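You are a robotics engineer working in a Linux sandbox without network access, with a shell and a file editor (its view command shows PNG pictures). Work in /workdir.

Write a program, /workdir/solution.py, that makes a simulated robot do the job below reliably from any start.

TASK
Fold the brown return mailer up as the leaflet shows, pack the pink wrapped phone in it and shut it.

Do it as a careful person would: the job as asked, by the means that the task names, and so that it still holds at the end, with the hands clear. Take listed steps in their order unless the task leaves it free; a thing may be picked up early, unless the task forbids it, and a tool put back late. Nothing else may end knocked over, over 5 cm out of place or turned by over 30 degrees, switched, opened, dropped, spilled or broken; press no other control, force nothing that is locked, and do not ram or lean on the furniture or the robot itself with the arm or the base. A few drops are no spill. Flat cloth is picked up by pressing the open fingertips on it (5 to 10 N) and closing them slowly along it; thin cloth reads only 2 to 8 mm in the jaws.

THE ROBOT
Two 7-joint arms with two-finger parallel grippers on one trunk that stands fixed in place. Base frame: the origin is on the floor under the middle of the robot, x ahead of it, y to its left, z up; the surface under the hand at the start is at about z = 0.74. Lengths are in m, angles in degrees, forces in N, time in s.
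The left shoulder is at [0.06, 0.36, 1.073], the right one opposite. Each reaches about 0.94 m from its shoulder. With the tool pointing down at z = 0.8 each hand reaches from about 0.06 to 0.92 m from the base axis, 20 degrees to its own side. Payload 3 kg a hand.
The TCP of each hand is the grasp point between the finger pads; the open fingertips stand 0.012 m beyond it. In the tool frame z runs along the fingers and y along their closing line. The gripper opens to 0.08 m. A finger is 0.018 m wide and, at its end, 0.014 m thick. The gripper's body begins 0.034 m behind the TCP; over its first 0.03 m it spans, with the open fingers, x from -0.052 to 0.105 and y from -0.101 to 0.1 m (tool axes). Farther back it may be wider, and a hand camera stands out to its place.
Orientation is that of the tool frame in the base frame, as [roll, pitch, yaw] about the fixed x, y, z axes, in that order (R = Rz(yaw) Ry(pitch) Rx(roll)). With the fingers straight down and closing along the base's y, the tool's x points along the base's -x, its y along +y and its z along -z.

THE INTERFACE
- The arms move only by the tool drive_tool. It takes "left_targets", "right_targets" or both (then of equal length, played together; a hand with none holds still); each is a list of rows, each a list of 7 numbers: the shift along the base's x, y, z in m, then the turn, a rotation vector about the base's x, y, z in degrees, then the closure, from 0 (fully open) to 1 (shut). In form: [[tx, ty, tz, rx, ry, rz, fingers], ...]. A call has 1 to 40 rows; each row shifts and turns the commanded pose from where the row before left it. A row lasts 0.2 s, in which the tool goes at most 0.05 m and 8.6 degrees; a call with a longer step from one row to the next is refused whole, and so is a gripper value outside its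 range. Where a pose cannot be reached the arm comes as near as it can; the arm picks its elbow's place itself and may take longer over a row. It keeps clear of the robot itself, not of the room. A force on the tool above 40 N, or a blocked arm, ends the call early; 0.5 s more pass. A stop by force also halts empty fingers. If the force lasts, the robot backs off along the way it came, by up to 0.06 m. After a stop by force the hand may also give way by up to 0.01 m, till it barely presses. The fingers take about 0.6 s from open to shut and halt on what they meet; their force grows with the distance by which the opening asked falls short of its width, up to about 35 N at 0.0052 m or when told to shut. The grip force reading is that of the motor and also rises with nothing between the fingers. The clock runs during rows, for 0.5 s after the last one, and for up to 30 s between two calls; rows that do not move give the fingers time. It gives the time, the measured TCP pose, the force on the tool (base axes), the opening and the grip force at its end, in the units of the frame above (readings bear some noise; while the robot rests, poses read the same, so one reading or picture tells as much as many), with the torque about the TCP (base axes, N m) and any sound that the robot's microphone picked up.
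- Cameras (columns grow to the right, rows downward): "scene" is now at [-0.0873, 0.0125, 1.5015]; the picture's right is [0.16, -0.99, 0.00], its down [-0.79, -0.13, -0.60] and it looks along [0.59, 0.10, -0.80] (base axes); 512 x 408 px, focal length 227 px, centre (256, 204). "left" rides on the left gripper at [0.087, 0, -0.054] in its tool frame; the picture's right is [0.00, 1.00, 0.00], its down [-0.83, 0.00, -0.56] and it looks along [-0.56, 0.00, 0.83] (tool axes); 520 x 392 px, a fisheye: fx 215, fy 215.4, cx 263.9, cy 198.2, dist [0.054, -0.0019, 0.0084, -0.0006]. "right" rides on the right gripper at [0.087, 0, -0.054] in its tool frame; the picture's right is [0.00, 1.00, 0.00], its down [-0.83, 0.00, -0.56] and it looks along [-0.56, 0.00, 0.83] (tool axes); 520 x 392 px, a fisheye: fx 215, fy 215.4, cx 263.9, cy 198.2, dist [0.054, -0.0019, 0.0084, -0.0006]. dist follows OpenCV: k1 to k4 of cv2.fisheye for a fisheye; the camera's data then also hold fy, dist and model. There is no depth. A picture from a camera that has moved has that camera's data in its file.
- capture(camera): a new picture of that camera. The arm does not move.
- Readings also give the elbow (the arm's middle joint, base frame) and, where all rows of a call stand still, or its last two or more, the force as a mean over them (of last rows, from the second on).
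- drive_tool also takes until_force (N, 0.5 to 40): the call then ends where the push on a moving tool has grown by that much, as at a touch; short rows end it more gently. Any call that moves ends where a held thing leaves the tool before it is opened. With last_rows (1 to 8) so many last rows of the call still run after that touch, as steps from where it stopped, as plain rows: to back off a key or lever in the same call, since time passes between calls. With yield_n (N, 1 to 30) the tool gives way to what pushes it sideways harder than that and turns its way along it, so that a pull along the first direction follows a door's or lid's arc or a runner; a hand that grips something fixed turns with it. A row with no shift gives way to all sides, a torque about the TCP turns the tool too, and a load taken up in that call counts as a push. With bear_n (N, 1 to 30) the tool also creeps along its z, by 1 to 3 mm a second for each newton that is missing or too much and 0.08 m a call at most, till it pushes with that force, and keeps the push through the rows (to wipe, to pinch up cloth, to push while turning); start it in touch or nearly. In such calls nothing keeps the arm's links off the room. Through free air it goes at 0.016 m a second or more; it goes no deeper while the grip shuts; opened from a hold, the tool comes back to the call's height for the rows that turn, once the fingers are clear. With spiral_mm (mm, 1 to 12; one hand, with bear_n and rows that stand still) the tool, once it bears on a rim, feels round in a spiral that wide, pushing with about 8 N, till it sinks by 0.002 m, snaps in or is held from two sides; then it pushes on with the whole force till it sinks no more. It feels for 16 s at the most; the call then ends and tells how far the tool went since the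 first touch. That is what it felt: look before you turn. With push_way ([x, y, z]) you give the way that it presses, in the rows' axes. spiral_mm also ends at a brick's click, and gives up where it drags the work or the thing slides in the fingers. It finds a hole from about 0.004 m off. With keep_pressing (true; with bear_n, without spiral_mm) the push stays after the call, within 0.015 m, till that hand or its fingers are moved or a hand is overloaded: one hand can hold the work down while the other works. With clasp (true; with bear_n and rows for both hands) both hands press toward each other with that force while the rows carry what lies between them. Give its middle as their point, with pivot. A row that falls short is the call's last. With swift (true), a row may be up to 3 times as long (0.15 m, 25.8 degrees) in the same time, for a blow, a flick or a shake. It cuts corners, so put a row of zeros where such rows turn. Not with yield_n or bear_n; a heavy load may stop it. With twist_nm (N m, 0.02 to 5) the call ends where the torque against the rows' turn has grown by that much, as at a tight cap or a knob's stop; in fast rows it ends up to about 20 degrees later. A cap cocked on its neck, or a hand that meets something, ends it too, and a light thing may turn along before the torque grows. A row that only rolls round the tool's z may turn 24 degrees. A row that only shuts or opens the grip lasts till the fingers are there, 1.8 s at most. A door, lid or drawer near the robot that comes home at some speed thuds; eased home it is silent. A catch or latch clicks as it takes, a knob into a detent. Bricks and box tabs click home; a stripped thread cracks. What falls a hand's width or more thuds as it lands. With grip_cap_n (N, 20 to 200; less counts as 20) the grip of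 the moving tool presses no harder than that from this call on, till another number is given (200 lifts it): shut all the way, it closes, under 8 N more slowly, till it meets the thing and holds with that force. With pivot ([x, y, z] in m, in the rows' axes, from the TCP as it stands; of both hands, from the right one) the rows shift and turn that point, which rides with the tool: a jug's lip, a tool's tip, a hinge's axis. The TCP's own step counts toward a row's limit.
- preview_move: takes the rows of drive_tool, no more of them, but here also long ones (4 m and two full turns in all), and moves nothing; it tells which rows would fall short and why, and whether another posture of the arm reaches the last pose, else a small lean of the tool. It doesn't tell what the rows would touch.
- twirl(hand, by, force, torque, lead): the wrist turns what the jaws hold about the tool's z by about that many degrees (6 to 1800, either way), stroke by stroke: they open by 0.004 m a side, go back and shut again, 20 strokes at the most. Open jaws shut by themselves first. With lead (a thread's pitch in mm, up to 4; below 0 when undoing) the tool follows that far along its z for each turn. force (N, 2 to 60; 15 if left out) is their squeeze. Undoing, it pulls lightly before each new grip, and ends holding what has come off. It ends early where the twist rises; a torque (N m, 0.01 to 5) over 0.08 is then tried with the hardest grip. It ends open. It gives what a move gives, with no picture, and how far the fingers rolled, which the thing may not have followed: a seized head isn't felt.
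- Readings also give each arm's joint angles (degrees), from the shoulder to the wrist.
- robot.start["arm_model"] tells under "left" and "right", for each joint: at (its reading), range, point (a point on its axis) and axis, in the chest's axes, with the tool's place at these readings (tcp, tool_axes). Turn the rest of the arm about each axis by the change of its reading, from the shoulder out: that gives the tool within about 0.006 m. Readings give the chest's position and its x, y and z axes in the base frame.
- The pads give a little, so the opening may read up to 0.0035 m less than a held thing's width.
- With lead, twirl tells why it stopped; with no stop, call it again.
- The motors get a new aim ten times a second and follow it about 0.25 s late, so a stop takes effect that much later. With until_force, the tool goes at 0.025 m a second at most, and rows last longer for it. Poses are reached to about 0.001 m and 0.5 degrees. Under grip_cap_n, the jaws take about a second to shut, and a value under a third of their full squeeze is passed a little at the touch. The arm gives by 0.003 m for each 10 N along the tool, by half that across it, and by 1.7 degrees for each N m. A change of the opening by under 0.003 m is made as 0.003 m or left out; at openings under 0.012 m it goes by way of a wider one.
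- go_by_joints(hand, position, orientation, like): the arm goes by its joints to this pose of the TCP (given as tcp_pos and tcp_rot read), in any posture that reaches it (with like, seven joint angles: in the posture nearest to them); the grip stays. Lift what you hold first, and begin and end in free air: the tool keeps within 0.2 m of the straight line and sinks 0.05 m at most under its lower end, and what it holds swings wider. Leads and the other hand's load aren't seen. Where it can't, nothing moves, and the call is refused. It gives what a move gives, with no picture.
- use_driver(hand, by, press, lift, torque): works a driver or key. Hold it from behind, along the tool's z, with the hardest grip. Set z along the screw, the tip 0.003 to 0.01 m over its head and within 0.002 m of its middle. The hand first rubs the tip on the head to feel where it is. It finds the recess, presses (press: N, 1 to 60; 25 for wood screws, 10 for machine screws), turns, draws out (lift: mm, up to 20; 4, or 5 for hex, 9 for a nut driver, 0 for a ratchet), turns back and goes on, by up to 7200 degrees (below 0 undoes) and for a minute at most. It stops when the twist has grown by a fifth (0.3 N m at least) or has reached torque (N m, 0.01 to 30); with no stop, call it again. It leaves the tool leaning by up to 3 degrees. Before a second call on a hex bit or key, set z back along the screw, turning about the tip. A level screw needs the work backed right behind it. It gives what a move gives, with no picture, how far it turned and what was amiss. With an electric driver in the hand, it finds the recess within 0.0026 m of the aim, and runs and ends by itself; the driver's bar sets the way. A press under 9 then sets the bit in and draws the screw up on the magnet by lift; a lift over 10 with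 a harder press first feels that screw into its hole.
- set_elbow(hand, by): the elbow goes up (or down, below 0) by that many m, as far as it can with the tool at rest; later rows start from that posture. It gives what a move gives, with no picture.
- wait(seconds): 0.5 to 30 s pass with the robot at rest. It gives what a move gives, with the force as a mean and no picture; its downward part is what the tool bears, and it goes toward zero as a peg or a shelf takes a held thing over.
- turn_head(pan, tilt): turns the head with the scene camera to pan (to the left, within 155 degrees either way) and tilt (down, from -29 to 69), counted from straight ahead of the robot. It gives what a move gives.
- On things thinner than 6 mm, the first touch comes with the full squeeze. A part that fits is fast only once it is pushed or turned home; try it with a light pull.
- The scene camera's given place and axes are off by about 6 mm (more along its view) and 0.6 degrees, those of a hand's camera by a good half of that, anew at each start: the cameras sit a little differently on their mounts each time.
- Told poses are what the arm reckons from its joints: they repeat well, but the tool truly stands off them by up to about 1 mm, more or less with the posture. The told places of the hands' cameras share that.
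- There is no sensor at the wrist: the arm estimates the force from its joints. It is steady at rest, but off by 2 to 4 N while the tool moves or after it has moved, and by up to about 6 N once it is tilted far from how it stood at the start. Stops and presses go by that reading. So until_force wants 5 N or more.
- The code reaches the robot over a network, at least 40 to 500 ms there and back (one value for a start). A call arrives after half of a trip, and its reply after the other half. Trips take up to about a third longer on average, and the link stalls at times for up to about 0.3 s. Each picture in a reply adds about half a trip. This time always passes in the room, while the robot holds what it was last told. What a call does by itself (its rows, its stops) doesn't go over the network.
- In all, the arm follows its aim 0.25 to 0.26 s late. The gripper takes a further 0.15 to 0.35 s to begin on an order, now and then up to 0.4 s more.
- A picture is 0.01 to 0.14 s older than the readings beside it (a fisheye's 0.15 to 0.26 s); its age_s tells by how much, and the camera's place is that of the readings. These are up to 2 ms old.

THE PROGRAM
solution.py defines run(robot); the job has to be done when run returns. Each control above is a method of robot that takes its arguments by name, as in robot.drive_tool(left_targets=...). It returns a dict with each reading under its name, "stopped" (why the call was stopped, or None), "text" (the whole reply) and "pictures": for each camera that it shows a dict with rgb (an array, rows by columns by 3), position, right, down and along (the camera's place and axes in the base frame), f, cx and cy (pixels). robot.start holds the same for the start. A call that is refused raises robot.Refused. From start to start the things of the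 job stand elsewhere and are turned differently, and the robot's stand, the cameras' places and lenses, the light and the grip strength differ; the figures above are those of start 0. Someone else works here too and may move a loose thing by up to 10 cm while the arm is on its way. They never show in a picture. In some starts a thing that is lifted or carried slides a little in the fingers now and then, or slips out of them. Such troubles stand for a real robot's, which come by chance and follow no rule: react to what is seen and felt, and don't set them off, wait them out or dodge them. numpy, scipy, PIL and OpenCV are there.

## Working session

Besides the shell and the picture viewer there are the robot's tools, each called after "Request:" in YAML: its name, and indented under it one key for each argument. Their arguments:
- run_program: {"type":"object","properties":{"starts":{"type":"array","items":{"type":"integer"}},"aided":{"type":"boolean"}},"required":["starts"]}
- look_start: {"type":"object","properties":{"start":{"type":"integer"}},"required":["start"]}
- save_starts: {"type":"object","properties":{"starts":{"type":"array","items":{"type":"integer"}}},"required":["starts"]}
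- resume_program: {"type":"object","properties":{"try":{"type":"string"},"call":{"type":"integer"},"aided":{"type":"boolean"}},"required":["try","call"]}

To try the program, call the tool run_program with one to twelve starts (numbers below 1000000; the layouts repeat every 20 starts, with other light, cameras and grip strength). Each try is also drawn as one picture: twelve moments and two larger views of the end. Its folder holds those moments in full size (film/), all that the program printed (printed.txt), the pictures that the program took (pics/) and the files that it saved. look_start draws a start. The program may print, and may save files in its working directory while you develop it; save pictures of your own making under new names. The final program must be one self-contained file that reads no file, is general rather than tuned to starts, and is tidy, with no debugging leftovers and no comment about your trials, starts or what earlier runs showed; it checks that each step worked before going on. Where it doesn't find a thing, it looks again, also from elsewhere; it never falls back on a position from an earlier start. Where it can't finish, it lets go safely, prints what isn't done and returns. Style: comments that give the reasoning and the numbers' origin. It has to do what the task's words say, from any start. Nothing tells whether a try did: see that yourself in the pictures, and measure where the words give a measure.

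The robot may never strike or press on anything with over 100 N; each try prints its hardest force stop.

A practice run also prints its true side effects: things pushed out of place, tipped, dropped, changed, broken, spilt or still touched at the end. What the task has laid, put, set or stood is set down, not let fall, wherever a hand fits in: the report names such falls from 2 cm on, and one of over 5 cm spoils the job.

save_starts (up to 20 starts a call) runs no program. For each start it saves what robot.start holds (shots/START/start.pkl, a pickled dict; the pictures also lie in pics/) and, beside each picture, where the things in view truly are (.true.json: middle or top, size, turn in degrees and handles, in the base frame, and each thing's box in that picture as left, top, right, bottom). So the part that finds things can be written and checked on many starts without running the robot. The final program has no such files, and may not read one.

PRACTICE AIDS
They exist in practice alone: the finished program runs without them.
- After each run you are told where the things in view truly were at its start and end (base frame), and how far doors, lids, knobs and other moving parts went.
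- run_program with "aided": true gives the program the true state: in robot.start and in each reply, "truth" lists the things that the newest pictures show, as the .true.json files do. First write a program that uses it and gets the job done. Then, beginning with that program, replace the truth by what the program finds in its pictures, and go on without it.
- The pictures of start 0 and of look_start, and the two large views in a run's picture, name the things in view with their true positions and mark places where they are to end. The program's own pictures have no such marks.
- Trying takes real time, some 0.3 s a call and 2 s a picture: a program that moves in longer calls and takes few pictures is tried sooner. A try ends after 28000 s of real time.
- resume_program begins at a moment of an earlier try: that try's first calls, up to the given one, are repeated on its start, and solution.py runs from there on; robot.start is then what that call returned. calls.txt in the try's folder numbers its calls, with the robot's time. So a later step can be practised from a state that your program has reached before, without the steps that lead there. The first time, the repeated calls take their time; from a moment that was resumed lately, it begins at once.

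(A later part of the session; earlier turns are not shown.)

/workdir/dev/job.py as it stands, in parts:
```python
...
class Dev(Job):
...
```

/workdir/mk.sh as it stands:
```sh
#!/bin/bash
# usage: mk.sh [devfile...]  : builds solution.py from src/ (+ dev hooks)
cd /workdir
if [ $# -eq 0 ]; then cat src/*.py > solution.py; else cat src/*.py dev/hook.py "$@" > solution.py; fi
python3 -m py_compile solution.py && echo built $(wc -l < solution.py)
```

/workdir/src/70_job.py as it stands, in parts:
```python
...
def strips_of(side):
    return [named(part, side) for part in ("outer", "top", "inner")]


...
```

```bash
cd /workdir; cat src/40_poses.py src/60_watch.py
```

```text
# ---------------------------------------------------------------------------------------------
# Hand poses for the folds, in the box frame
# ---------------------------------------------------------------------------------------------

LID_CREASE = vec(0, HALF_WIDTH + 0.8, HALF_CARD + BACK_HEIGHT)  # with the back wall at 89 degrees
RIDGE = HALF_CARD + OUTER_HEIGHT  # height of a side wall's upper creases
TRAVEL = 220.0  # at this height the fingertips pass 20 mm over the upright lid and its tuck flap


def outer_face(crease, flat, fold, angle, radius):
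    """A point on the outer face of a flap that has turned by angle from flat toward fold."""
    return (crease + radius * (flat * cos(angle) + fold * sin(angle))
            + HALF_CARD * (flat * sin(angle) - fold * cos(angle)))


def beside(point, outward, lean, width):
    """Both fingers side by side along a crease, their inner lower edge at point."""
    return touching(point, leaning(outward, lean, outward), width, -HALF_FINGER)


def one_finger(point, R, width, which, back=False, corner=0.0):
    """The finger that lies toward which has the end of its pad, or of its back, at point."""
    line = R[:, 1] * np.sign(R[:, 1] @ which)
    return touching(point - line * (width / 2 + FINGER * back), R, width, corner)


def holding(x, y, toward, lean, width):
    """Open fingertips that pin the flat card. 7 mm of overtravel make about 18 N."""
    return touching(vec(x, y, 2 * HALF_CARD - 7), leaning(toward, lean, toward), width, HALF_FINGER)


def pinning(pose, height=22):
    """The arm is stiffer at the first touch than at rest, so the overtravel is slow."""
    return [pose.moved(Z * (height + 9)), pose.moved(Z * 11).slow(8), pose.slow(1.3)]


def sweeping(crease, outward, length, angle, lean, inset, width):
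    """Fingers that fold a flap: first its edge rides up their face, then they ride on the flap."""
    if angle + lean < 90:
        point = outer_face(crease, outward, Z, angle, length) - inset * (outward * sin(lean) + Z * cos(lean))
    else:
        point = outer_face(crease, outward, Z, angle, length - inset)
    return beside(point, outward, lean, width)


def at_edge(point, outward, camera, width, lean):
    """The outer finger's pad at an edge of flat card. The lean lifts the other finger over it."""
    return one_finger(point, leaning(outward, lean, camera), width, outward)


# Shut fingers in two opposite inner corners of the flat blank leave it no way out. A corner, next
# to an ear or to the tuck flap, is given by its place and the way that it opens.
CAGES = [[(vec(side * (EAR_CREASE + EAR_LENGTH), -50), vec(side, -1)), (vec(-side * x, y), vec(-side, 1))]
         for side in SIDES for x, y in ((EAR_CREASE + EAR_LENGTH, 50), (TUCK_HALF_WIDTH, TUCK_CREASE))]
# Beside the tuck flap the lid's edge is only 6 mm long; turned fingers go past it to the wing's.
LEDGE = np.vstack([vec(WING_CREASE, TUCK_CREASE), np.linspace(
    *(on_panel(flat_blank(0, 0, 0, 0), "wing +1", *PANELS["wing +1"].outline[i]) for i in (1, 2)), 70)])


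def corners_of(cage, yaw):
    """Which hand takes which corner."""
    return dict(zip(HANDS, sorted(cage, key=lambda corner: -(spin(Z, yaw) @ corner[0])[1])))


def in_corner(corner, yaw, gap):
    """However the blank is turned, the camera faces the robot and the hand's narrow side the far edge.

    The arm sags by up to 1.2 mm; so the fingertips clear the table, yet meet the card's edge.
    """
    (point, opens), R, size = corner, upright(spin(Z, -yaw) @ -X), vec(HALF_FINGER, FINGER)
    middle = point + opens * (np.abs(R) @ size + gap)
    if point[1] == TUCK_CREASE:
        nearer = middle - np.outer(np.arange(0, 20, 0.25), Y)
        gaps = (np.abs((LEDGE * opens - nearer[:, None]) @ R) - size)[..., :2].max(2).min(1)
        middle = nearer[np.argmax(gaps <= gap)]
    return touching(middle + 1.7 * Z, R, 0)


def prising(angle, push):
    """A pad pushed against the front edge, lifting base and front wall about the back crease."""
    radius = 2 * HALF_WIDTH + FRONT_HEIGHT - push
    return at_edge(vec(25, HALF_WIDTH - radius * cos(angle), 0.4 + radius * sin(angle)), -Y, -X, 46, 4)


# The hands work off the middle, so that the blocks on their bodies pass each other.
FRONT_CREASE = vec(-22, 1 - HALF_WIDTH, HALF_CARD)
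BACK_CREASE = vec(-15, HALF_WIDTH, HALF_CARD)


def on_front(angle):
    # Over 26 degrees of lean the camera would meet the table, until the wall has risen.
    return sweeping(FRONT_CREASE, -Y, FRONT_HEIGHT, angle, np.interp(angle, (22, 60, 100, 140), (26, 35, 35, 26)),
                    np.interp(angle, (22, 45, 130), (7, 6, 11)), 70)


def on_back(angle, radius=None):
    """The back wall is raised by way of the lid, which stays in line with it."""
    inset = np.interp(angle, (45, 85, 135), (9, 14, 90)) if radius is None else LID_FLAP - radius
    return sweeping(BACK_CREASE, Y, LID_FLAP, angle, np.interp(angle, (10, 30, 90, 135), (26, 45, 48, 25)),
                    inset, 70)


BACK_HOLD = holding(-160, 0, -X, 22, 72)  # on the near side flap, out of the way of the falling lid


def at_ear(side, wall, out, inward, wall_angle):
    """Fingers laid nearly level, to pass under the lid's wing. wall is -1 for the front.

    Their pushing edge is out from the ear's crease along x and inward from it along y. At the back
    it is the far pad of the open jaws, which keeps the hand's body off what stands behind the box.
    """
    height = 23 + HALF_FINGER * sin(58)
    crease = HALF_WIDTH + height / np.tan(np.radians(wall_angle))
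    point = vec(side * (EAR_CREASE + out), wall * (crease - inward), height)
    return one_finger(point, leaning(side * X, 58, Z), OPEN * (wall > 0), Y, back=wall < 0, corner=HALF_FINGER)


def past_ear(side, wall, out, inward):
    """One finger of the open hand, thin enough to press an ear almost flat on its wall."""
    lean, height = (16, 27) if wall > 0 else (3, 12)  # at the back the hand leans away from the lid
    crease = HALF_WIDTH + 0.15 * height  # the walls stand at about 81 degrees by then
    point = vec(side * (EAR_CREASE + out), wall * (crease - inward), height)
    return one_finger(point, leaning(-Y, lean, -Y), OPEN, -side * X, back=True, corner=-HALF_FINGER * wall)


def ear_hold(side):
    return holding(-100 * side, 0, -Y, 8, 76)


def on_front_wall(x, lean, height, width):
    """Jaws astride the standing front wall, which they will hold at 88 degrees."""
    outward = np.sign(x) * X
    return touching(vec(x, -HALF_WIDTH - 0.7, height), spin(X, 2) @ leaning(outward, lean, outward), width)


STEADYING = on_front_wall(-58, 36, 31, 44)  # leans out of the way of the hand with the phone
LEADING = on_front_wall(-30, 4, 31, 36)  # beside the notch; the inner finger stays over the phone


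def under_side(side, angle):
    return sweeping(vec(side * HALF_LENGTH, -22, HALF_CARD), side * X, SIDE_FLAP, angle,
                    np.interp(angle, (10, 35), (26, 35)), np.interp(angle, (10, 30), (11, 12)), 0)


def behind_lid(side, y, z):
    """Shut fingers at the back of the raised tuck flap, the hand's narrow side to what is behind."""
    return touching(vec(60 * side, y + HALF_CARD, z), leaning(side * X, 10, -Y), 0, HALF_FINGER)


def raising_side(side, angle):
    """The back of the inner finger bears 10 mm under the side flap's edge."""
    outward, lean = side * X, np.interp(angle, (20, 50, 80), (15, 12, 0))
    edge = outer_face(vec(side * HALF_LENGTH, 0, HALF_CARD), outward, Z, angle, SIDE_FLAP)
    point = edge - 10 * (outward * sin(lean) + Z * cos(lean))
    return one_finger(point, leaning(outward, lean, -Y), 44, -outward, back=True)


def rolling_side(side, angle):
    """The same finger lays the flap's upper part over the ears."""
    radius = TOP_WIDTH + np.interp(angle, (50, 90), (32, 41))
    point = outer_face(vec(side * HALF_LENGTH, 0, RIDGE), Z, -side * X, angle, radius)
    return one_finger(point, upright(-Y), 44, -side * X, back=True)


def astride_side(side, x, height, width):
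    """Jaws astride the side wall, the inner finger's pad at x."""
    return one_finger(vec(side * x, 0, height), upright(-Y), width, -side * X)


def on_lid_top(side, lid, width, above=0):
    """Jaws over the flat tuck flap, down to the lid, at the end whose wing is to be folded."""
    pose = touching(LID_CREASE + vec(55 * side, 0, LID_DEPTH - 2 + above), leaning(-side * X, 4, -side * X), width)
    return pose.turned(spin(X, lid), LID_CREASE)


def at_wing(side, point, width, back=False):
    """The hand comes in nearly level from the side, astride the upright lid's edge."""
    return one_finger(LID_CREASE + point + Z * 70.5, leaning(side * X, 70, -Z), width, -Y, back, -HALF_FINGER)


def folding_wing(side, angle, radius, width=50):
    """The front finger pushes the wing round with its back, and past 90 degrees with its pad."""
    return at_wing(side, outer_face(side * WING_CREASE * X, side * X, -Y, angle, radius), width, angle <= 90)


def folding_tuck(side, angle, radius):
    """As for a wing, from above, by the hand that is not at that side's wing."""
    point = outer_face(LID_CREASE + vec(25 * side, 0, LID_DEPTH), Z, -Y, angle, radius)
    return one_finger(point, upright(-side * X), 50, -Y, angle <= 90)


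def drawing_lid(lid, tuck, gap=-1.5):
    """Fingertips on the bent tuck flap, 8 mm past its crease, draw the lid forward and down."""
    R = leaning(-Y, np.clip(lid - 35, 0, 28), -Y)
    up, back = spin(X, lid) @ Z, spin(X, lid) @ Y
    normal = spin(X, lid + tuck) @ Y
    point = outer_face(LID_CREASE + LID_DEPTH * up, up, -back, tuck, 8)
    return touching(point + normal * (gap + HALF_FINGER * abs(R[:, 0] @ normal)), R, 60)


def before_tuck(point):
    return beside(point, -Y, 28, 60)


def on_tuck(opening, angle, radius=29):
    """The fingers on the tuck flap, bent by angle, of a lid that stands that far open."""
    along, down = spin(X, 90 - opening) @ Z, -spin(X, 90 - opening) @ Y
    return before_tuck(outer_face(LID_CREASE + LID_DEPTH * along, along, down, angle, radius))


def hooking(hand, opening, lean=36, width=59):
    """One finger behind the back wall, the other on the lid, so that the pushes balance."""
    reach = width * cos(lean) - 1.2
    point = LID_CREASE + vec(0, -reach, reach * np.tan(np.radians(opening)) + HALF_CARD / cos(opening))
    return one_finger(point, leaning(Y, lean, -OUTWARD[hand] * X), width, -Y)


def on_phone(phone, camera, width=OPEN, height=10):
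    """Jaws across the phone; 10 mm off its middle, away from the hand that will steady the box."""
    return touching(phone.middle + 10 * camera + Z * height, upright(camera), width)


def hand_at(side):
    """With the box facing the robot, its +x end lies to the robot's right."""
    return RIGHT if side > 0 else LEFT


# ---------------------------------------------------------------------------------------------
# Keeping track of the mailer and the phone
# ---------------------------------------------------------------------------------------------

# In the base frame: over the leaflets' 265 mm, and out of the head camera's view of the work.
REST = {hand: Pose(vec(430, 380 * OUTWARD[hand], 335), upright(OUTWARD[hand] * Y), OPEN) for hand in HANDS}
REST_POSTURE = (-130, 47, 134, 147, -33, 73, -64)  # by the arms' model, with the elbow swung out
PLACE = {"x": 15.0, "y": 15.0, "yaw": 6.0}  # prior standard deviations of the mailer's pose
CAMERAS = ("scene", LEFT, RIGHT)
HEAD_PAN, HEAD_TILT = 8, 56  # toward the middle of both arms' reach


def lookouts(swing):
    """Both hands over the mailer, their cameras swung from the outside toward the robot."""
    cameras = {hand: spin(Z, OUTWARD[hand] * swing) @ Y * OUTWARD[hand] for hand in HANDS}
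    return {hand: Pose(vec(0, 160 * OUTWARD[hand], TRAVEL), leaning(camera, 12, camera), OPEN)
            for hand, camera in cameras.items()}


def apart(state, other):
    """How far two poses of the mailer differ; a degree counts as 3 mm, as at its rim."""
    return max(np.hypot(state["x"] - other["x"], state["y"] - other["y"]), 3 * abs(wrap(state["yaw"] - other["yaw"])))


class Watch:
    """Finds the mailer and the phone, and keeps the arms' frame on the mailer."""

    def __init__(self, robot):
        self.robot, self.arms = robot, Arms(robot)
        self.mounts = {camera: np.zeros(6) for camera in CAMERAS}
        self.table = self.box = self.phone = None
        self.loose = set()  # the creases that may have turned since the last look
        self.views = []

    def capture(self, cameras=CAMERAS):
        hands = {hand: self.arms.reading(hand) for hand in HANDS}
        self.views = [View(camera, self.robot.capture(camera=camera)["pictures"][camera], hands, self.mounts)
                      for camera in cameras]
        return self.views

    def believe(self, state):
        self.box = state
        self.arms.set_frame(state["x"], state["y"], state["yaw"])

    def expect(self, angles):
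        """Note what a step should make of these creases, for the next look to check."""
        self.box = dict(self.box, **angles)
        self.loose |= set(angles)

    def crept(self, shift):
        """Note that a push has slid the mailer by so much in its own frame."""
        x, y, _ = self.arms.origin + self.arms.axes @ shift
        self.believe(dict(self.box, x=x, y=y))

    def start_afresh(self, hand):
        """To the hand's rest in a plain posture. Going by its joints, it may sink by 50 mm."""
        arms = self.arms
        with suppress(OutOfReach):
            arms.go(hand, [self.aloft(hand, arms.aimed(hand).at_least(TRAVEL + 50))])
        arms.go_by_joints(hand, REST[hand].moved(Z * arms.table[hand]), REST_POSTURE)

    def fly(self, targets):
        """An arm that falls short may be caught in a poor posture, so it starts afresh."""
        try:
            self.fly_by_stages(targets)
        except OutOfReach as short:
            for hand in short.hands:
                self.start_afresh(hand)
            self.fly_by_stages(targets)

    def fly_by_stages(self, targets):
        """Straight up, across over the lid, and straight down.

        The robot moves its joints as little as it can, so the elbows drift by up to 70 degrees on
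        such a way. They are swung out again between its stages.
        """
        arms = self.arms
        up = {hand: self.aloft(hand, arms.aimed(hand)) for hand in targets}
        over = {hand: self.aloft(hand, target) for hand, target in targets.items()}
        stages = [up, over, targets]
        if max(up[hand].away_from(over[hand]) for hand in targets) > 150:
            stages.insert(1, {hand: self.aloft(hand, up[hand].halfway_to(over[hand])) for hand in targets})
        for stage in stages:
            if stage is over or max(pose.away_from(arms.aimed(hand)) for hand, pose in stage.items()) > 1:
                for hand in targets:
                    self.set_elbow(hand, stage[hand], ELBOWS[hand], 14)
                arms.reach(stage, 2.5 if stage is targets else 30)

    def set_elbow(self, hand, pose, swing, slack):
        """For a move to pose. Within 220 mm of its shoulder, a swung wrist's bulge would meet it."""
        near = np.linalg.norm(wrist(hand, pose.turned(self.arms.axes), self.arms.origin)[:2])
        self.arms.swing_elbow(hand, np.interp(near, (220, 245), (min(swing, 15), swing)), slack)

    def aloft(self, hand, pose):
        """At the height for travel, and shifted by the least that leaves it within the arm's reach."""
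        arms, pose, shifts = self.arms, pose.at_least(TRAVEL), square(150, 10)
        margin = arm_margin(hand, pose.turned(arms.axes), arms.origin + shifts)
        return pose.moved(shifts[np.argmax(np.minimum(margin, 8) - 0.2 * np.linalg.norm(shifts, axis=1))] @ arms.axes)

    def fly_in_base(self, targets):
        self.fly({hand: self.arms.to_frame(hand, pose.moved(Z * self.arms.table[hand]))
                  for hand, pose in targets.items()})

    def rest(self, hands=HANDS):
        self.fly_in_base({hand: REST[hand] for hand in hands})

    def look_out(self, swing):
        poses = lookouts(swing)
        middle = rim(self.box)[0].mean(0)
        _, origin = self.table.best_spot([Needs(0, np.zeros((0, 3)), list(poses.items()), [])],
                                         vec(max(middle[0], 400), middle[1]))
        self.fly_in_base({hand: pose.moved(origin) for hand, pose in poses.items()})
        return self.capture()

    def survey(self):
        """Find the blank, the phone and the free part of the table, and calibrate the cameras."""
        arms = self.arms
        # The hands may start over a leaflet, so they draw back before they turn.
        arms.set_frame(0, 0, 0)
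        arms.reach({hand: arms.aimed(hand)._replace(p=vec(430, arms.aimed(hand).p[1], 335)) for hand in HANDS}, 30)
        arms.reach(REST, 30)
        wide = self.find_blank()
        near = self.look_out(0)
        self.believe(fit(near, self.box, PLACE).state)
        self.feel_table()
        near += self.look_out(90)
        for mount in self.mounts.values():
            mount[:] = 0
        height = np.mean(list(arms.table.values()))
        result = fit(wide + near, dict(self.box, z=height), PLACE, (10, 7, 5, 3, 3, 3, 3), calibrate=True)
        if result.support() < 0.7:
            raise Snag("the blank was moved while it was being measured")
        self.believe(result.state)
        self.map_table(wide + near)

    def find_blank(self):
        views, height = [], self.arms.table[LEFT]
        for pan in (HEAD_PAN, 40, -25):
            self.arms.take(self.robot.turn_head(pan=pan, tilt=HEAD_TILT))
            views += self.capture()
            table = Table(views, height)
            cells = table.cells[::2, ::2][table.things[::2, ::2]]
            cells = cells[views[-3].sample(views[-3].evidence, views[-3].pixels(cells + Z * height)[None])[0] > 0]
            if not len(cells):
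                continue
            # The blank fits into its own outline fairly well in three ways, so its edges must decide.
            guesses = [search(views, flat_blank(0, 0, 0, height), cells, sector + np.arange(-12, 13, 6))
                       for sector in range(0, 360, 30)]
            state = max((fit(views, guess, PLACE, (10, 10, 7, 5)) for guess in guesses), key=Fit.support).state
            result = fit(views, state, PLACE, (10, 7, 5, 3, 3, 3), calibrate=True)
            self.phone = find_phone(views, height)
            if result.support() > 0.6 and self.phone:
                self.believe(result.state)
                self.map_table(views)
                return views
        raise Snag("the flat mailer and the phone are not both to be seen")

    def map_table(self, views):
        self.table = Table(views, self.box["z"])
        self.table.disregard(np.split(rim(self.box)[0], RIM_STARTS), 12)
        self.table.disregard([self.phone.outline()], 20)

    def feel_table(self):
        """Each arm errs by a millimetre, a third of the card's edge; so each touches the card."""
        arms = self.arms
        poses = dict(self.table.best_spot(touch_needs(self.box["yaw"]), arms.origin, 0)[0].hands)
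        self.hover({hand: pose.moved(Z * 60) for hand, pose in poses.items()})
        arms.move({hand: [pose.moved(Z * 20).slow(20)] for hand, pose in poses.items()})
        for height in np.arange(7.5, -16, -2.5):
            arms.move({hand: [pose.moved(Z * height).slow(4)] for hand, pose in poses.items()}, still=1)
            felt = {hand: arms.actual(hand).p[2] - pose.p[2] for hand, pose in poses.items()}
            if min(felt.values()) > height + 2:
                for hand in HANDS:
                    arms.table[hand] += felt[hand] + PAD_GIVE
                return
        raise Snag("the fingers do not meet the card")

    def locate(self, views):
        """Fit the mailer from where it should be, or else from ever farther round about."""
        spread = dict(PLACE, **{crease: 15.0 if crease in self.loose else 2.0 for crease in CREASES})
        loose = [crease for crease in CREASES if crease in self.loose]
        for reach, sectors in ((40, [0]), (140, [0, -30, 30]), (210, range(0, 360, 30))):
            guesses = [search(views, self.box, square(reach, reach / 14), sector + np.arange(-12, 13, 3))
                       for sector in sectors]
            state = max((fit(views, guess, PLACE, (10, 7)) for guess in guesses), key=Fit.support).state
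            result = fit(views, scan(views, state, loose), spread)
            if result.support() > 0.7:
                return result
        return None

    def look(self):
        for swing in (0, 60):
            result = self.locate(self.look_out(swing))
            if result:
                self.believe(result.state)
                if "lid" in self.loose and self.box["lid"] > 60:
                    self.box["lid"] = lid_by_print(self.views[1:], self.box)
                self.loose.clear()
                self.phone = find_phone(self.views, self.box["z"]) or self.phone
                return
        raise Snag("the mailer is not to be seen where it should be")

    def seek_phone(self):
        """With the right hand high and out of the way; the head turns back afterwards."""
        self.rest([RIGHT])
        for pan in (HEAD_PAN, -25, 40):
            self.arms.take(self.robot.turn_head(pan=pan, tilt=HEAD_TILT))
            phone = find_phone(self.capture(), self.box["z"])
            if phone:
                break
        self.arms.take(self.robot.turn_head(pan=HEAD_PAN, tilt=HEAD_TILT))
        if phone is None:
            raise Snag("the phone is not to be seen")
        return phone

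    def hover(self, targets, **elbows):
        """Fly from high up to just short of the card, and set the elbows for the work there."""
        self.fly(targets)
        for hand in targets:
            self.set_elbow(hand, targets[hand], elbows.get(hand, ELBOWS[hand]), 6)

    def approach(self, targets, **elbows):
        """Hover, and make sure from close by that the mailer is still there."""
        self.hover(targets, **elbows)
        result = fit(self.capture(), self.box, dict(x=3.0, y=3.0, yaw=1.0), (7, 5, 3, 3))
        if result.support() < 0.5 or apart(result.state, self.box) > 6:
            raise Snag("the mailer has been moved")
        self.believe(result.state)

    def carry(self, holds, way, speed, turn):
        """Take the mailer along poses (x, y, yaw), at so many mm and degrees a row.

        holds gives the hands' poses in the box frame for each yaw.
        """
        places = [np.array([self.box["x"], self.box["y"], self.box["yaw"]])]
        for place in way:
            change = place - places[-1]
            change[2] = wrap(change[2])
            count = int(np.ceil(max(np.hypot(*change[:2]) / speed, abs(change[2]) / turn)))
            places += list(places[-1] + np.outer(np.arange(1, count + 1) / max(count, 1), change))
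        self.arms.set_frame(0, 0, 0)
        self.box = dict(self.box, **dict(zip(PLACE, places[-1])))
        try:
            self.arms.move({hand: [holds(yaw)[hand].turned(spin(Z, yaw)).moved(vec(x, y)).slow(speed if index else 2)
                                   for index, (x, y, yaw) in enumerate(places)] for hand in holds(0)})
        finally:
            self.believe(self.box)
```

```bash
cd /workdir; cat src/50_table.py; cat dev/drop.py; cat rs.sh
```

```text
# ---------------------------------------------------------------------------------------------
# The table: where there is room, and how to get the blank there
# ---------------------------------------------------------------------------------------------

BLANK_MIDDLE = vec(0, 50)  # of the smallest circle round the flat blank; its weight acts near it
BLANK = lowest(rim(flat_blank(0, 0, 0, 0))[0], 20)
SHORTEST, LONGEST = 207, 700  # from shoulder to wrist, by the range of the elbow joint


class Needs(NamedTuple):
    """What a stretch of work takes, in the box frame."""

    yaw: float
    card: np.ndarray  # points that the card will occupy
    hands: list  # (hand, pose) at their farthest
    borne: list  # places that need the table under them

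    def points(self):
        return lowest(np.vstack([self.card] + [hand_points(pose) for _, pose in self.hands])) @ spin(Z, self.yaw).T

    def cramp(self, origins):
        """How far a wrist comes within 255 mm of its shoulder; at about 235 it would meet it."""
        near = [np.linalg.norm(wrist(hand, pose.turned(spin(Z, self.yaw)), origins)[:, :2], axis=1)
                for hand, pose in self.hands]
        return np.maximum(255 - np.min(near, axis=0), 0)


def wrist(hand, pose, origins=0):
    """From the shoulder to the wrist's centre, 207 mm behind the TCP and 88 mm off the tool's axis."""
    flange = origins + pose.p - 207 * pose.R[:, 2] - SHOULDERS[hand]
    radial = flange - np.multiply.outer(flange @ pose.R[:, 2], pose.R[:, 2])
    return flange - 88 * radial / np.linalg.norm(radial, axis=-1, keepdims=True).clip(88)


def stretch(hand, pose, origins=0):
    return np.linalg.norm(wrist(hand, pose, origins), axis=-1)


def arm_margin(hand, pose, origins):
    """How far a pose, shifted by each origin, is within what the arm can do."""
    length, places = stretch(hand, pose, origins), origins + pose.p
    # The robot keeps its TCP over 215 mm ahead of its own axis, and as far from the other shoulder.
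    other = np.linalg.norm((places - SHOULDERS[hand] * (1, -1, 1))[:, :2], axis=1)
    return np.minimum.reduce([LONGEST - length, length - SHORTEST, places[:, 0] - 215, other - 220])


def grasping(phone, like):
    """Of the two ways round, the one with the camera nearer to like.

    Far out, the jaws take the nearer end and the hand leans toward its shoulder: along the phone
    till the camera would meet a tray, across it till a finger would meet the table.
    """
    along, across, _ = spin(Z, phone.yaw).T
    plain = on_phone(phone, along * np.sign(along @ like))
    along, across = (way * np.sign(way @ (SHOULDERS[RIGHT] - phone.middle)) for way in (along, across))
    for share in np.linspace(0, 1, 11):
        lean = spin(np.cross(Z, along), 20 * share) @ spin(np.cross(Z, across), 7 * share)
        pose = plain.turned(lean, plain.p).moved(share * (35 * along + 2 * Z))
        if stretch(RIGHT, pose) < LONGEST:
            break
    return pose


def within_easy_reach(phone):
    return stretch(RIGHT, on_phone(phone, -X)) < LONGEST


class Table:
    """A map from above, of how far each place is from other things and from the table's edge."""

    CELL = 5.0
    CORNER, FAR_CORNER = vec(0, -750), vec(1200, 900)

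    def __init__(self, views, height):
        self.shape = tuple(np.round((self.FAR_CORNER - self.CORNER) / self.CELL).astype(int)[1::-1] + 1)
        self.cells = block_points(self.CORNER, self.FAR_CORNER, self.CELL).reshape(*self.shape, 3)
        places = self.cells + Z * height
        # A thing hides the table behind it from one camera, but seldom from all.
        blue = np.zeros(self.shape, bool)
        for view in views:
            blue |= view.sample(np.where(view.hidden, 1, view.brown), view.pixels(places), 1.0) < 0.25
        blue = ndimage.binary_opening(blue, np.ones((3, 3)))
        labels, count = ndimage.label(blue)
        if not count:
            raise Snag("the table is not found")
        sizes = np.bincount(labels[blue])
        top = np.argwhere(sizes[labels] * blue > 0.05 * sizes.max())[:, ::-1].astype(np.int32)
        self.top = cv2.fillConvexPoly(np.zeros(self.shape, np.uint8), cv2.convexHull(top), 1) > 0
        self.inside = self.signed_distance(self.top)
        self.things = ~blue & (self.inside > 15)  # the edge itself is ragged in the pictures

    def signed_distance(self, mask):
        return (ndimage.distance_transform_edt(mask) - ndimage.distance_transform_edt(~mask)) * self.CELL

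    def index(self, points):
        cell = np.round((points[..., :2] - self.CORNER[:2]) / self.CELL).astype(int)
        return np.clip(cell[..., 1], 0, self.shape[0] - 1), np.clip(cell[..., 0], 0, self.shape[1] - 1)

    def distance_from(self, points):
        clear = np.ones(self.shape, bool)
        clear[self.index(points)] = False
        return ndimage.distance_transform_edt(clear) * self.CELL

    def disregard(self, outlines, margin):
        """Take things of the job, given by convex outlines, off the map."""
        mask = np.zeros(self.shape, np.uint8)
        for outline in outlines:
            cv2.fillConvexPoly(mask, cv2.convexHull(np.column_stack(self.index(outline)[::-1]).astype(np.int32)), 1)
        self.things &= ndimage.distance_transform_edt(mask == 0) * self.CELL > margin
        labels, _ = ndimage.label(self.things)
        self.things &= np.bincount(labels.ravel())[labels] > 12  # smaller specks are glints and fringes
        self.room = self.signed_distance(~self.things)
        # What stands tall, like a leaflet, hides the table up to its far edge. The rest are trays.
        at_far_edge = self.things & (self.inside[self.index(self.cells + 45 * X)] < 0)
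        self.headroom = self.signed_distance(~(np.isin(labels, labels[at_far_edge]) & self.things))

    def margin(self, needs, origins):
        """The least clearance, support or reach to spare, with the box frame at each origin."""
        points, turn = needs.points(), spin(Z, needs.yaw)
        cells, height = self.index(origins[:, None] + points), points[:, 2]
        # Trays are under 30 mm high. Easels are under 280, and lean back by over 0.3 of their height.
        margins = [np.maximum(self.room[cells], height - 30).min(1),
                   np.maximum(self.headroom[cells] + 0.3 * height, height - 280).min(1)]
        margins += [self.inside[self.index(origins + turn @ place)] for place in needs.borne]
        margins += [arm_margin(hand, pose.turned(turn), origins) for hand, pose in needs.hands]
        return np.min(margins, axis=0)

    def best_spot(self, choices, liked, reach=200):
        """The needs and the origin that leave most room; at a tie, the first choice, near liked."""
        origins = liked + square(reach, 10)
        margin = np.array([self.margin(needs, origins) for needs in choices])
        toll = [0.4 * needs.cramp(origins) + 2 * rank for rank, needs in enumerate(choices)]
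        merit = np.minimum(margin, 18) - toll - 0.04 * np.linalg.norm(origins - liked, axis=1)
        choice, place = np.unravel_index(merit.argmax(), merit.shape)
        if margin[choice, place] < -5:
            raise Snag("there is no room on the table to work")
        return choices[choice], origins[place]


def wall_needs():
    """Raising the front and back walls, the lid pointing to the robot's left."""
    hands = [(RIGHT, on_front(20).moved(-25 * Y)), (LEFT, on_back(5).moved(25 * Y)), (RIGHT, BACK_HOLD),
             (RIGHT, prising(0, 0)), (LEFT, on_back(125))]
    # The side flaps sweep a circle when the blank is turned afterwards.
    circle = np.array([spin(Z, -angle) @ vec(x, y) for angle in range(0, 91, 6)
                       for x in (-187, 187) for y in (-46, 46)])
    return Needs(0, np.vstack([BLANK, circle]), hands, [vec(-160, -50), vec(-160, 50), vec(0, 100), vec(60, -60)])


def side_needs(yaw):
    """Folding the ears and side walls and packing, the front wall facing the robot."""
    hands = [(RIGHT, on_phone(Phone(vec(0, 0), 0), X)), (LEFT, LEADING)]
    for side in SIDES:
        worker, holder = hand_at(side), hand_at(-side)
        hands += [(worker, under_side(side, 16).moved(side * 25 * X)), (worker, raising_side(side, 22).moved(side * 15 * X)),
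                  (worker, behind_lid(side, 135, 162)), (holder, ear_hold(side)), (holder, on_front_wall(-56 * side, 27, 27, 48))]
        for wall in (-1, 1):
            hands += [(worker, at_ear(side, wall, *at, 85)) for at in ((58, -20), (33, -20), (58, 46))]
            hands += [(worker, past_ear(side, wall, 34, 20))]
    card = np.vstack([block_points(vec(-191, -55), vec(191, 55), 20),
                      block_points(vec(-116, 150, 140), vec(116, 150, 140), 20)])  # the lid, pushed back
    return Needs(yaw, card, hands, [vec(x, y) for x in (-160, 160) for y in (-60, 60)])


def lid_needs():
    """Creasing the wings and the tuck flap, and shutting the lid."""
    hands = [(LEFT, LEADING), (RIGHT, on_tuck(30, 45).moved(-50 * Y)), (LEFT, hooking(LEFT, 30).moved(30 * Y))]
    hands += [(hand_at(side), folding_wing(side, -20, 24).moved(side * 40 * X)) for side in SIDES]
    hands += [(LEFT, on_lid_top(1, -35, 60, 50)), (RIGHT, on_lid_top(-1, -15, 60, 50))]
    card = block_points(vec(-96, -55), vec(96, 55), 20)
    return Needs(-90, card, hands, [vec(x, y) for x in (-70, 70) for y in (-50, 45)])


def touch_needs(yaw):
    """The ways in which both hands can touch the flat blank, side by side."""
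    choices = []
    for pair in (((0, -40), (0, 180)), ((-120, 0), (120, 0)), ((-120, 0), (60, 160)), ((120, 0), (-60, 160)),
                 ((-115, -70), (115, 70)), ((115, -70), (-115, 70))):
        left, right = sorted((vec(*point, 2 * HALF_CARD) for point in pair), key=lambda point: -(spin(Z, yaw) @ point)[1])
        line = (left - right) / np.linalg.norm(left - right)
        if (spin(Z, yaw) @ line)[1] > cos(60):
            hands = [(hand, touching(point, leaning(way, 8, way), 0, HALF_FINGER))
                     for hand, point, way in ((LEFT, left, line), (RIGHT, right, -line))]
            choices.append(Needs(yaw, np.zeros((0, 3)), hands, []))
    return choices


def cage_needs(cage, yaw):
    """Sliding the flat blank."""
    hands = [(hand, in_corner(corner, yaw, 5)) for hand, corner in corners_of(cage, yaw).items()]
    return Needs(yaw, BLANK, hands, list(BLANK_MIDDLE + square(35, 70)))


def plan_slide(table, state, goal):
    """The cheapest way to slide the flat blank to goal, at yaw 0, with changes of cage.

    Returns the first cage, the poses (x, y, yaw) for it, and the poses of the whole way.
    """
    spacing, half, yaws = 15.0, 16, np.arange(0, 360, 7.5)
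    size = 2 * half + 1
    middles = goal + BLANK_MIDDLE + square(half * spacing, spacing)
    toll = np.full((len(CAGES), len(yaws), size, size), np.inf)
    for cage, turn in np.ndindex(toll.shape[:2]):
        axes = spin(Z, yaws[turn])
        line = axes @ (CAGES[cage][0][0] - CAGES[cage][1][0])
        # The hands stay side by side within 65 degrees, or one arm would reach over the other.
        if abs(line[1]) > cos(65) * np.linalg.norm(line):
            needs, origins = cage_needs(CAGES[cage], yaws[turn]), middles - axes @ BLANK_MIDDLE
            lack = np.maximum(20 - table.margin(needs, origins), 0)
            toll[cage, turn].flat = 1 + (lack / 5) ** 2 + (needs.cramp(origins) / 6) ** 2
    toll[..., [0, -1], :] = toll[..., [0, -1]] = np.inf
    # In mm of way: a change of cage, 7.5 degrees of turn, a cell along x or y.
    moves = [(0, by, 300) for by in range(1, len(CAGES))]
    moves += [(axis, by, length) for axis, length in ((1, 20), (2, 15), (3, 15)) for by in (1, -1)]
    cost = np.full(toll.shape, np.inf)
    cost[:, 0, half, half] = 0
    while True:
        options = np.array([np.roll(cost + length * toll, -by, axis) for axis, by, length in moves])
        if not (options.min(0) < cost).any():
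            break
        cost = np.minimum(cost, options.min(0))
    middle = vec(state["x"], state["y"]) + spin(Z, state["yaw"]) @ BLANK_MIDDLE
    cell = np.clip(np.round((middle - goal - BLANK_MIDDLE)[:2] / spacing).astype(int) + half, 1, size - 2)
    turn = int(round(state["yaw"] / 7.5)) % len(yaws)
    first = int(np.argmin((cost + 300 * toll)[:, turn, cell[0], cell[1]]))
    node = [first, turn, *cell]
    hands = np.vstack([hand_points(pose) for _, pose in cage_needs(CAGES[first], state["yaw"]).hands])
    if table.margin(Needs(state["yaw"], hands, [], []), vec(state["x"], state["y"])[None])[0] < -8:
        raise Snag("there is no room for the fingers at the blank's edges")
    way, length = [np.r_[middle[:2], state["yaw"]]], None
    while cost[tuple(node)] > 0:
        axis, by, _ = moves[np.argmin(options[(slice(None), *node)])]
        node[axis] = (node[axis] + by) % toll.shape[axis]
        if axis == 0 and length is None:
            length = len(way)
        way.append(np.r_[middles[node[2] * size + node[3], :2], way[-1][2] + wrap(yaws[node[1]] - way[-1][2])])
    way.append(np.r_[(goal + BLANK_MIDDLE)[:2], way[-1][2] - wrap(way[-1][2])])
    way = np.array([np.r_[pose[:2] - (spin(Z, pose[2]) @ BLANK_MIDDLE)[:2], pose[2]] for pose in way])
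    # Round the lattice's corners off, keeping both ends.
    smooth = ndimage.uniform_filter1d(np.pad(way[:length], ((1, 1), (0, 0)), "edge"), 3, axis=0, mode="nearest")
    return CAGES[first], smooth, way


def plan_parking(table, phone, swept):
    """The nearest place for the phone off the swept ground, where the right hand can get at it."""
    away = table.distance_from(swept)
    origins = phone.middle + square(400, 10)
    best = None
    for yaw in range(150, 301, 30):  # the hand's camera toward the robot or its right
        lying = Phone(vec(0, 0), 0)
        needs = Needs(yaw, lying.outline(), [(RIGHT, on_phone(lying, X))], [vec(-70, 0), vec(70, 0)])
        gap = away[table.index(origins[:, None] + Phone(vec(0, 0), yaw).outline())].min(1)
        # On the robot's left half it would lie under the other arm, once that steadies the box.
        margin = np.minimum.reduce([table.margin(needs, origins), gap - 10, -origins[:, 1]])
        way = np.linalg.norm(origins - phone.middle, axis=1) + 2 * abs(wrap(2 * (yaw - phone.yaw)))
        merit = np.minimum(margin, 20) - 0.3 * needs.cramp(origins) - 0.02 * way
        if best is None or merit.max() > best[0]:
            best = merit.max(), margin[merit.argmax()], Phone(origins[merit.argmax()], yaw)
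    if best[1] < 0:
        raise Snag("there is no room to put the phone aside")
    return best[2]


_lay=Job.lay_phone
def lay_phone(self,way,place):
    if len(way)>3 and not getattr(self,'dropped',0):
        self.dropped=1; arms=self.arms
        k,pt=DROP
        arms.go(RIGHT,[p.slow(20) for p in way[:k]]+[place.moved(vec(*pt)).slow(20)])
        arms.grip(RIGHT,70); arms.grip(RIGHT,0)
        raise Snag('test drop')
    _lay(self,way,place)
Job.lay_phone=lay_phone
#!/bin/bash
# usage: rs.sh run call "flags" [extra dev files] : builds a solution that resumes from runs/run/snap_call.pkl
cd /workdir
python3 - "$1" "$2" "$3" <<'P'
import sys,glob,zlib,base64
f=glob.glob('runs/%s*/snap_%s.pkl'%(sys.argv[1],sys.argv[2]))[0]
open('dev/c1.py','w').write('RESUME=(%s,"%s")\n%s\n'%(sys.argv[2],base64.b64encode(zlib.compress(open(f,'rb').read())).decode(),sys.argv[3]))
print(f)
P
shift 3
./mk.sh dev/job.py dev/c1.py "$@"
```

```bash
cd /workdir; cat dev/job.py dev/hook.py; ls runs | tail -20; cat tmp/ed.py; cat tmp/lg.py
```

```text
# ---- development runner ----
import pickle, base64, zlib, traceback
TN={'base':'base','front':'fwall','back':'bwall','lid':'lid','tuck':'tuck'}
for s_,n_ in((1,'R'),(-1,'L')):
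    for a_,b_ in(('outer','out'),('top','top'),('inner','inn'),('front ear','fear'),('back ear','bear'),('wing','wing')): TN[named(a_,s_)]=n_+b_
def truestate(T,box):
    m=T['brown return mailer']; s=dict(box,x=1000*m['centre'][0],y=1000*m['centre'][1],yaw=m['yaw'])
    for k,n in TN.items():
        if n in T and 'now' in T[n]: s[k]=T[n]['now']
    s['base']=max(0,np.degrees(np.arcsin(np.clip((1000*m['centre'][2]-741.4)/51.5,-1,1))))
    if s['base']<1.5: s['base']=0
    s['back']-=s['base']; d=spin(Z,s['yaw'])@Y*51.5*(1-cos(s['base'])); s['x']-=d[0]; s['y']-=d[1]
    return s
CHEAT=False; STOP=None; RESUME=None; TRACE=False; RELOOK=False
class Dev(Job):
    def look(self):
        loose=set(self.loose)
        try: super().look()
        except Snag as e:
            print('  look failed',e)
            if not CHEAT: raise
        T=self.robot.T; b=self.box
        if 'brown return mailer' in T:
            t=truestate(T,b)
            KEY={3:['front'],4:['back'],8:['top +1'],9:['top -1'],13:['tuck'],14:['lid']}.get(self.stage,[])
            print(' %d:n%d'%(self.stage,self.robot.n-1+self.n0),fi([b[k] for k in PLACE]),'err '+fi([b['x']-t['x'],b['y']-t['y'],wrap(b['yaw']-t['yaw'])],1) if apart(b,t)>2.5 else '','s%.2f'%self.support if self.support<.8 else '',
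                  ' '.join('%s=%d/%d'%(TN[k],round(b[k]),round(t[k])) for k in CREASES if k in KEY or abs(b[k]-t[k])>(20 if self.stage>7 else 12)),end=';')
            if CHEAT and (apart(b,t)>4 or max(abs(b[k]-t[k]) for k in CREASES)>8): self.believe(t); self.loose.clear(); print('   cheat')
        else: print('  look n%d t%.0f'%(self.robot.n-1,self.arms.reply['t']),fi([b[k] for k in PLACE]),'s%.2f'%self.support,' '.join('%s=%d'%(TN[k],round(b[k])) for k in CREASES if k in loose))
        if TRACE: print('   ',jt(self.arms))
        self.snap()
    support=0
    def locate(self,views):
        self.dump('locate',views); r=super().locate(views); self.support=r.support() if r else 0; return r
    def dump(self,tag,views):
        with open('looks.pkl','ab') as f: pickle.dump(dict(tag=tag,n=self.robot.n-1,box=self.box,loose=set(self.loose),mounts={k:v.copy() for k,v in self.mounts.items()}),f)
    def approach(self,targets,**kw):
        b=self.box
        try: super().approach(targets,**kw)
        finally: self.dump('approach',self.views)
        if 'brown return mailer' in self.robot.T:
            t=truestate(self.robot.T,b); e=lambda b:fi([b['x']-t['x'],b['y']-t['y'],wrap(b['yaw']-t['yaw'])],1)
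            if apart(self.box,t)>3: print('  glance',e(b),'->',e(self.box),end=';')
    def snap(self):
        d={k:v for k,v in self.__dict__.items() if k not in('robot','arms','views','table','spots','phone')}
        d=dict(job=d,table=self.table.__dict__,phone=tuple(self.phone),spots=[(n.yaw,len(n.hands),o) for n,o in self.spots],arms=dict(table=self.arms.table,aim={h:tuple(p) for h,p in self.arms.aim.items()}))
        d['table']={k:v for k,v in d['table'].items() if k in('things','top','shape')}
        pickle.dump(d,open('snap_%d.pkl'%(self.robot.n-1+self.n0),'wb'))
    n0=0
    def restore(self,d):
        self.__dict__.update(d['job']); self.box.setdefault('base',0.0); self.phone=Phone(*d['phone']); self.believe(self.box)
        tb=self.table=Table.__new__(Table); tb.__dict__.update(d['table']); tb.cells=block_points(tb.CORNER,tb.FAR_CORNER,tb.CELL).reshape(*tb.shape,3); tb.inside=tb.signed_distance(tb.top); tb.disregard([vec(0,-750)[None]],1)
        N={(n.yaw,len(n.hands)):n for n in()}; S=d['spots']; self.spots=[(f(y),o) for f,(y,k,o) in zip((lambda y:wall_needs(),side_needs,lambda y:lid_needs())[3-len(S):],S)]
        self.arms.table=d['arms']['table']; self.arms.aim={h:Pose(*p) for h,p in d['arms']['aim'].items()}
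    def until(self,what,done,step,**kw):
        self.stage=getattr(self,'stage',0)+1
        if self.stage<self.skip: return
        if STOP and self.stage>STOP: raise SystemExit
        super().until(what,done,step,**kw)
        if self.stage==1: print('  spots',[fi(o[:2]) for n,o in self.spots],'tab',fi(self.arms.table.values(),1)); self.snap()
    skip=0
def run(robot):
    robot=Spy(robot); job=Dev(robot)
    if RESUME:
        d=pickle.loads(zlib.decompress(base64.b64decode(RESUME[1]))); job.restore(d); job.skip=job.stage; job.stage=0; job.n0=RESUME[0]
        k=3-len(job.spots); job.spots=[job.spots[0]]*k+job.spots
    try:
        if RESUME and RELOOK: job.look()
        job.run(); print('DONE')
    except SystemExit: pass
    except (Snag,robot.Refused) as e: print('NOT DONE',job.undone,e); job.let_go()
    except Exception: print(traceback.format_exc()[-900:])
    pass
# ---- development hooks (not part of the solution) ----
import json
np.set_printoptions(precision=1,suppress=True,linewidth=200)
SHORT={'left ':'L','right ':'R','front ':'f','back ':'b','outer wall':'out','inner wall':'inn','wall top':'top','lid wing':'wing','tuck flap':'tuck'}
def short(n):
    n=n.replace('brown return mailer ','')
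    for k,v in SHORT.items(): n=n.replace(k,v)
    return n
def fi(v,d=0): return ','.join('%.*f'%(d,x) for x in v)
SPLIT={}; LIMIT=None
class Spy:
    def __init__(s,r):
        s.r=r; s.start=r.start; s.Refused=r.Refused; s.T={}; s.n=0; s.note(r.start,'start',{})
    def note(s,d,name,kw):
        for t in d.get('truth',[]): s.T[short(t['name'])]=t
        e={k:v for k,v in d.items() if k not in('pictures','text','arm_model')}; e['call']=name; e['n']=s.n; s.n+=1
        if 'camera' in kw: e['camera']=kw['camera']
        if 'position' in kw: e['pos']=[kw['hand'],kw['position']]
        e['sum']={h:np.sum(kw[h+'_targets'],0)[:3].tolist() for h in HANDS if h+'_targets' in kw}
        e['extra']=[l for l in d.get('text','').split('\n') if l and not l.startswith(('t:','left_','right_','chest','head','stops so far','sound: none'))]
        with open('log.jsonl','a') as f: f.write(json.dumps(e,default=lambda o:np.asarray(o).tolist())+'\n')
    def __getattr__(s,name):
        def call(**kw):
            if LIMIT and s.n>LIMIT: raise SystemExit
            if name=='drive_tool' and s.n in SPLIT:
                k=SPLIT[s.n]; N=len(kw.get('left_targets') or kw['right_targets'])
                for i in range(0,N,k):
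                    d=s.r.drive_tool(**{a:(b[i:i+k] if a.endswith('targets') else b) for a,b in kw.items()}); s.note(d,name,kw)
                    if d['stopped']: break
                return d
            d=getattr(s.r,name)(**kw); s.note(d,name,kw); return d
        return call
def jt(a): return 'q '+fi(a.reply['left_joint angles'])+' | '+fi(a.reply['right_joint angles'])
112_start105
112_start106
112_start108
113_start109
113_start110
113_start113
113_start114
113_start115
113_start119
113_start2007
113_start31342
113_start500118
113_start777005
114_start43
115_start43
116_start43
117_start43
118_start2007
118_start500118
119_start2007
def sub(f,a,b,n=1):
    import glob
    f=glob.glob('/workdir/src/%s*'%f)[0] if not '/' in f else f
    s=open(f).read(); assert s.count(a)>=1,(f,a)
    if n==1: assert s.count(a)==1,(f,a,s.count(a))
    open(f,'w').write(s.replace(a,b))
import sys,json,glob,numpy as np
from scipy.spatial.transform import Rotation
run=(glob.glob('/workdir/runs/'+sys.argv[1])+glob.glob('/workdir/runs/'+sys.argv[1]+'*'))[0]; a,b=int(sys.argv[2]),int(sys.argv[3])
SHORT={'left ':'L','right ':'R','front ':'f','back ':'b','outer wall':'out','inner wall':'inn','wall top':'top','lid wing':'wing','tuck flap':'tuck'}
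def short(n):
    n=n.replace('brown return mailer ','')
    for k,v in SHORT.items(): n=n.replace(k,v)
    return n
f=lambda v,d=0:','.join('%.*f'%(d,x) for x in v)
shown={}; M=None; prev={}
for l in open(run+'/log.jsonl'):
    e=json.loads(l); ch=[]
    for t in e.get('truth',[]):
        k=short(t['name'])
        if k=='brown return mailer': M=t
        if 'now' in t and abs(t['now']-shown.get(k,0))>1.5 and e['n']>=a: ch.append('%s=%d'%(k,round(t['now']))); shown[k]=t['now']
    if not a<=e['n']<=b or 'left_tcp_pos' not in e or e['call']=='capture': continue
    o=np.array([0,0,740.]); R=np.eye(3)
    if M and '-b' not in sys.argv: o[:2]=np.multiply(M['centre'][:2],1000); R=Rotation.from_euler('z',M['yaw'],degrees=True).as_matrix()
    s=''
    for h in('left','right'):
        x='%s:%s F%s w%.0f'%(h[0],f(R.T@(np.multiply(e[h+'_tcp_pos'],1000)-o)),f(R.T@e[h+'_ft_force']),1000*e[h+'_gripper_width'])
        if '-q' in sys.argv: x+=' q'+f(e[h+'_joint angles'])
        if x!=prev.get(h): s+=x+' '
        prev[h]=x
    print(e['n'],e['call'][:4],'%.0f'%e['t'],s,*ch,'|',M and f([*np.multiply(M['centre'][:2],1000),M['yaw']]),*[x[:200] for x in e['extra'] if x!='stopped: no' and 'joints allow' not in x])
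```

```bash
cd /workdir; cat > dev/unl.py <<'E'

_rest=Dev.restore
def restore(self,d):
    _rest(self,d); self.latched.discard(-1); self.loose|=set(strips_of(-1))
Dev.restore=restore
E
./rs.sh 118_start2007 336 "STOP=9; RELOOK=True" dev/unl.py; cat runs/119_start2007/printed.txt | head -20; python3 tmp/lg.py 119_start2007 0 3 | cut -c1-400
```

```text
runs/118_start2007/snap_336.pkl
built 2178
Trying again to pack the phone: test drop
 10:n365 479,151,-94  s0.73 Lout=91/52 Ltop=90/57 Linn=90/62;Trying again to pack the phone: stopped in row 6 (right hand): the force on the tool passed its limit at 44 N (the readings are from after the stop); the commanded pose is now the measured one
 10:n382 482,152,-93  s0.75 Lout=90/52 Ltop=90/57 Linn=90/62;Trying again to pack the phone: stopped in row 6 (right hand): the force on the tool passed its limit at 45 N (the readings are from after the stop); the commanded pose is now the measured one
 10:n399 483,152,-94  s0.75 Lout=90/52 Ltop=90/57 Linn=90/62;  look failed the mailer is not to be seen where it should be
NOT DONE pack the phone the mailer is not to be seen where it should be
0 star 721 l:-160,15,220 F-1,-1,0 w80 r:159,15,222 F-3,-2,0 w80  Ltop=71 Rtop=92 Lout=89 Linn=105 Rout=89 Lbear=89 Rinn=87 Rbear=89 Lfear=89 | 477,140,-90 taken
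1 go_b 723 l:-160,15,220 F0,-2,1 w80 r:159,15,222 F-3,-2,1 w80  | 477,140,-90
2 go_b 725 l:-160,15,220 F1,-2,1 w80  | 477,140,-90
3 driv 727 l:-66,-54,220 F-1,-0,2 w44 r:159,15,222 F-2,-2,2 w80  fwall=88 | 477,140,-90
```

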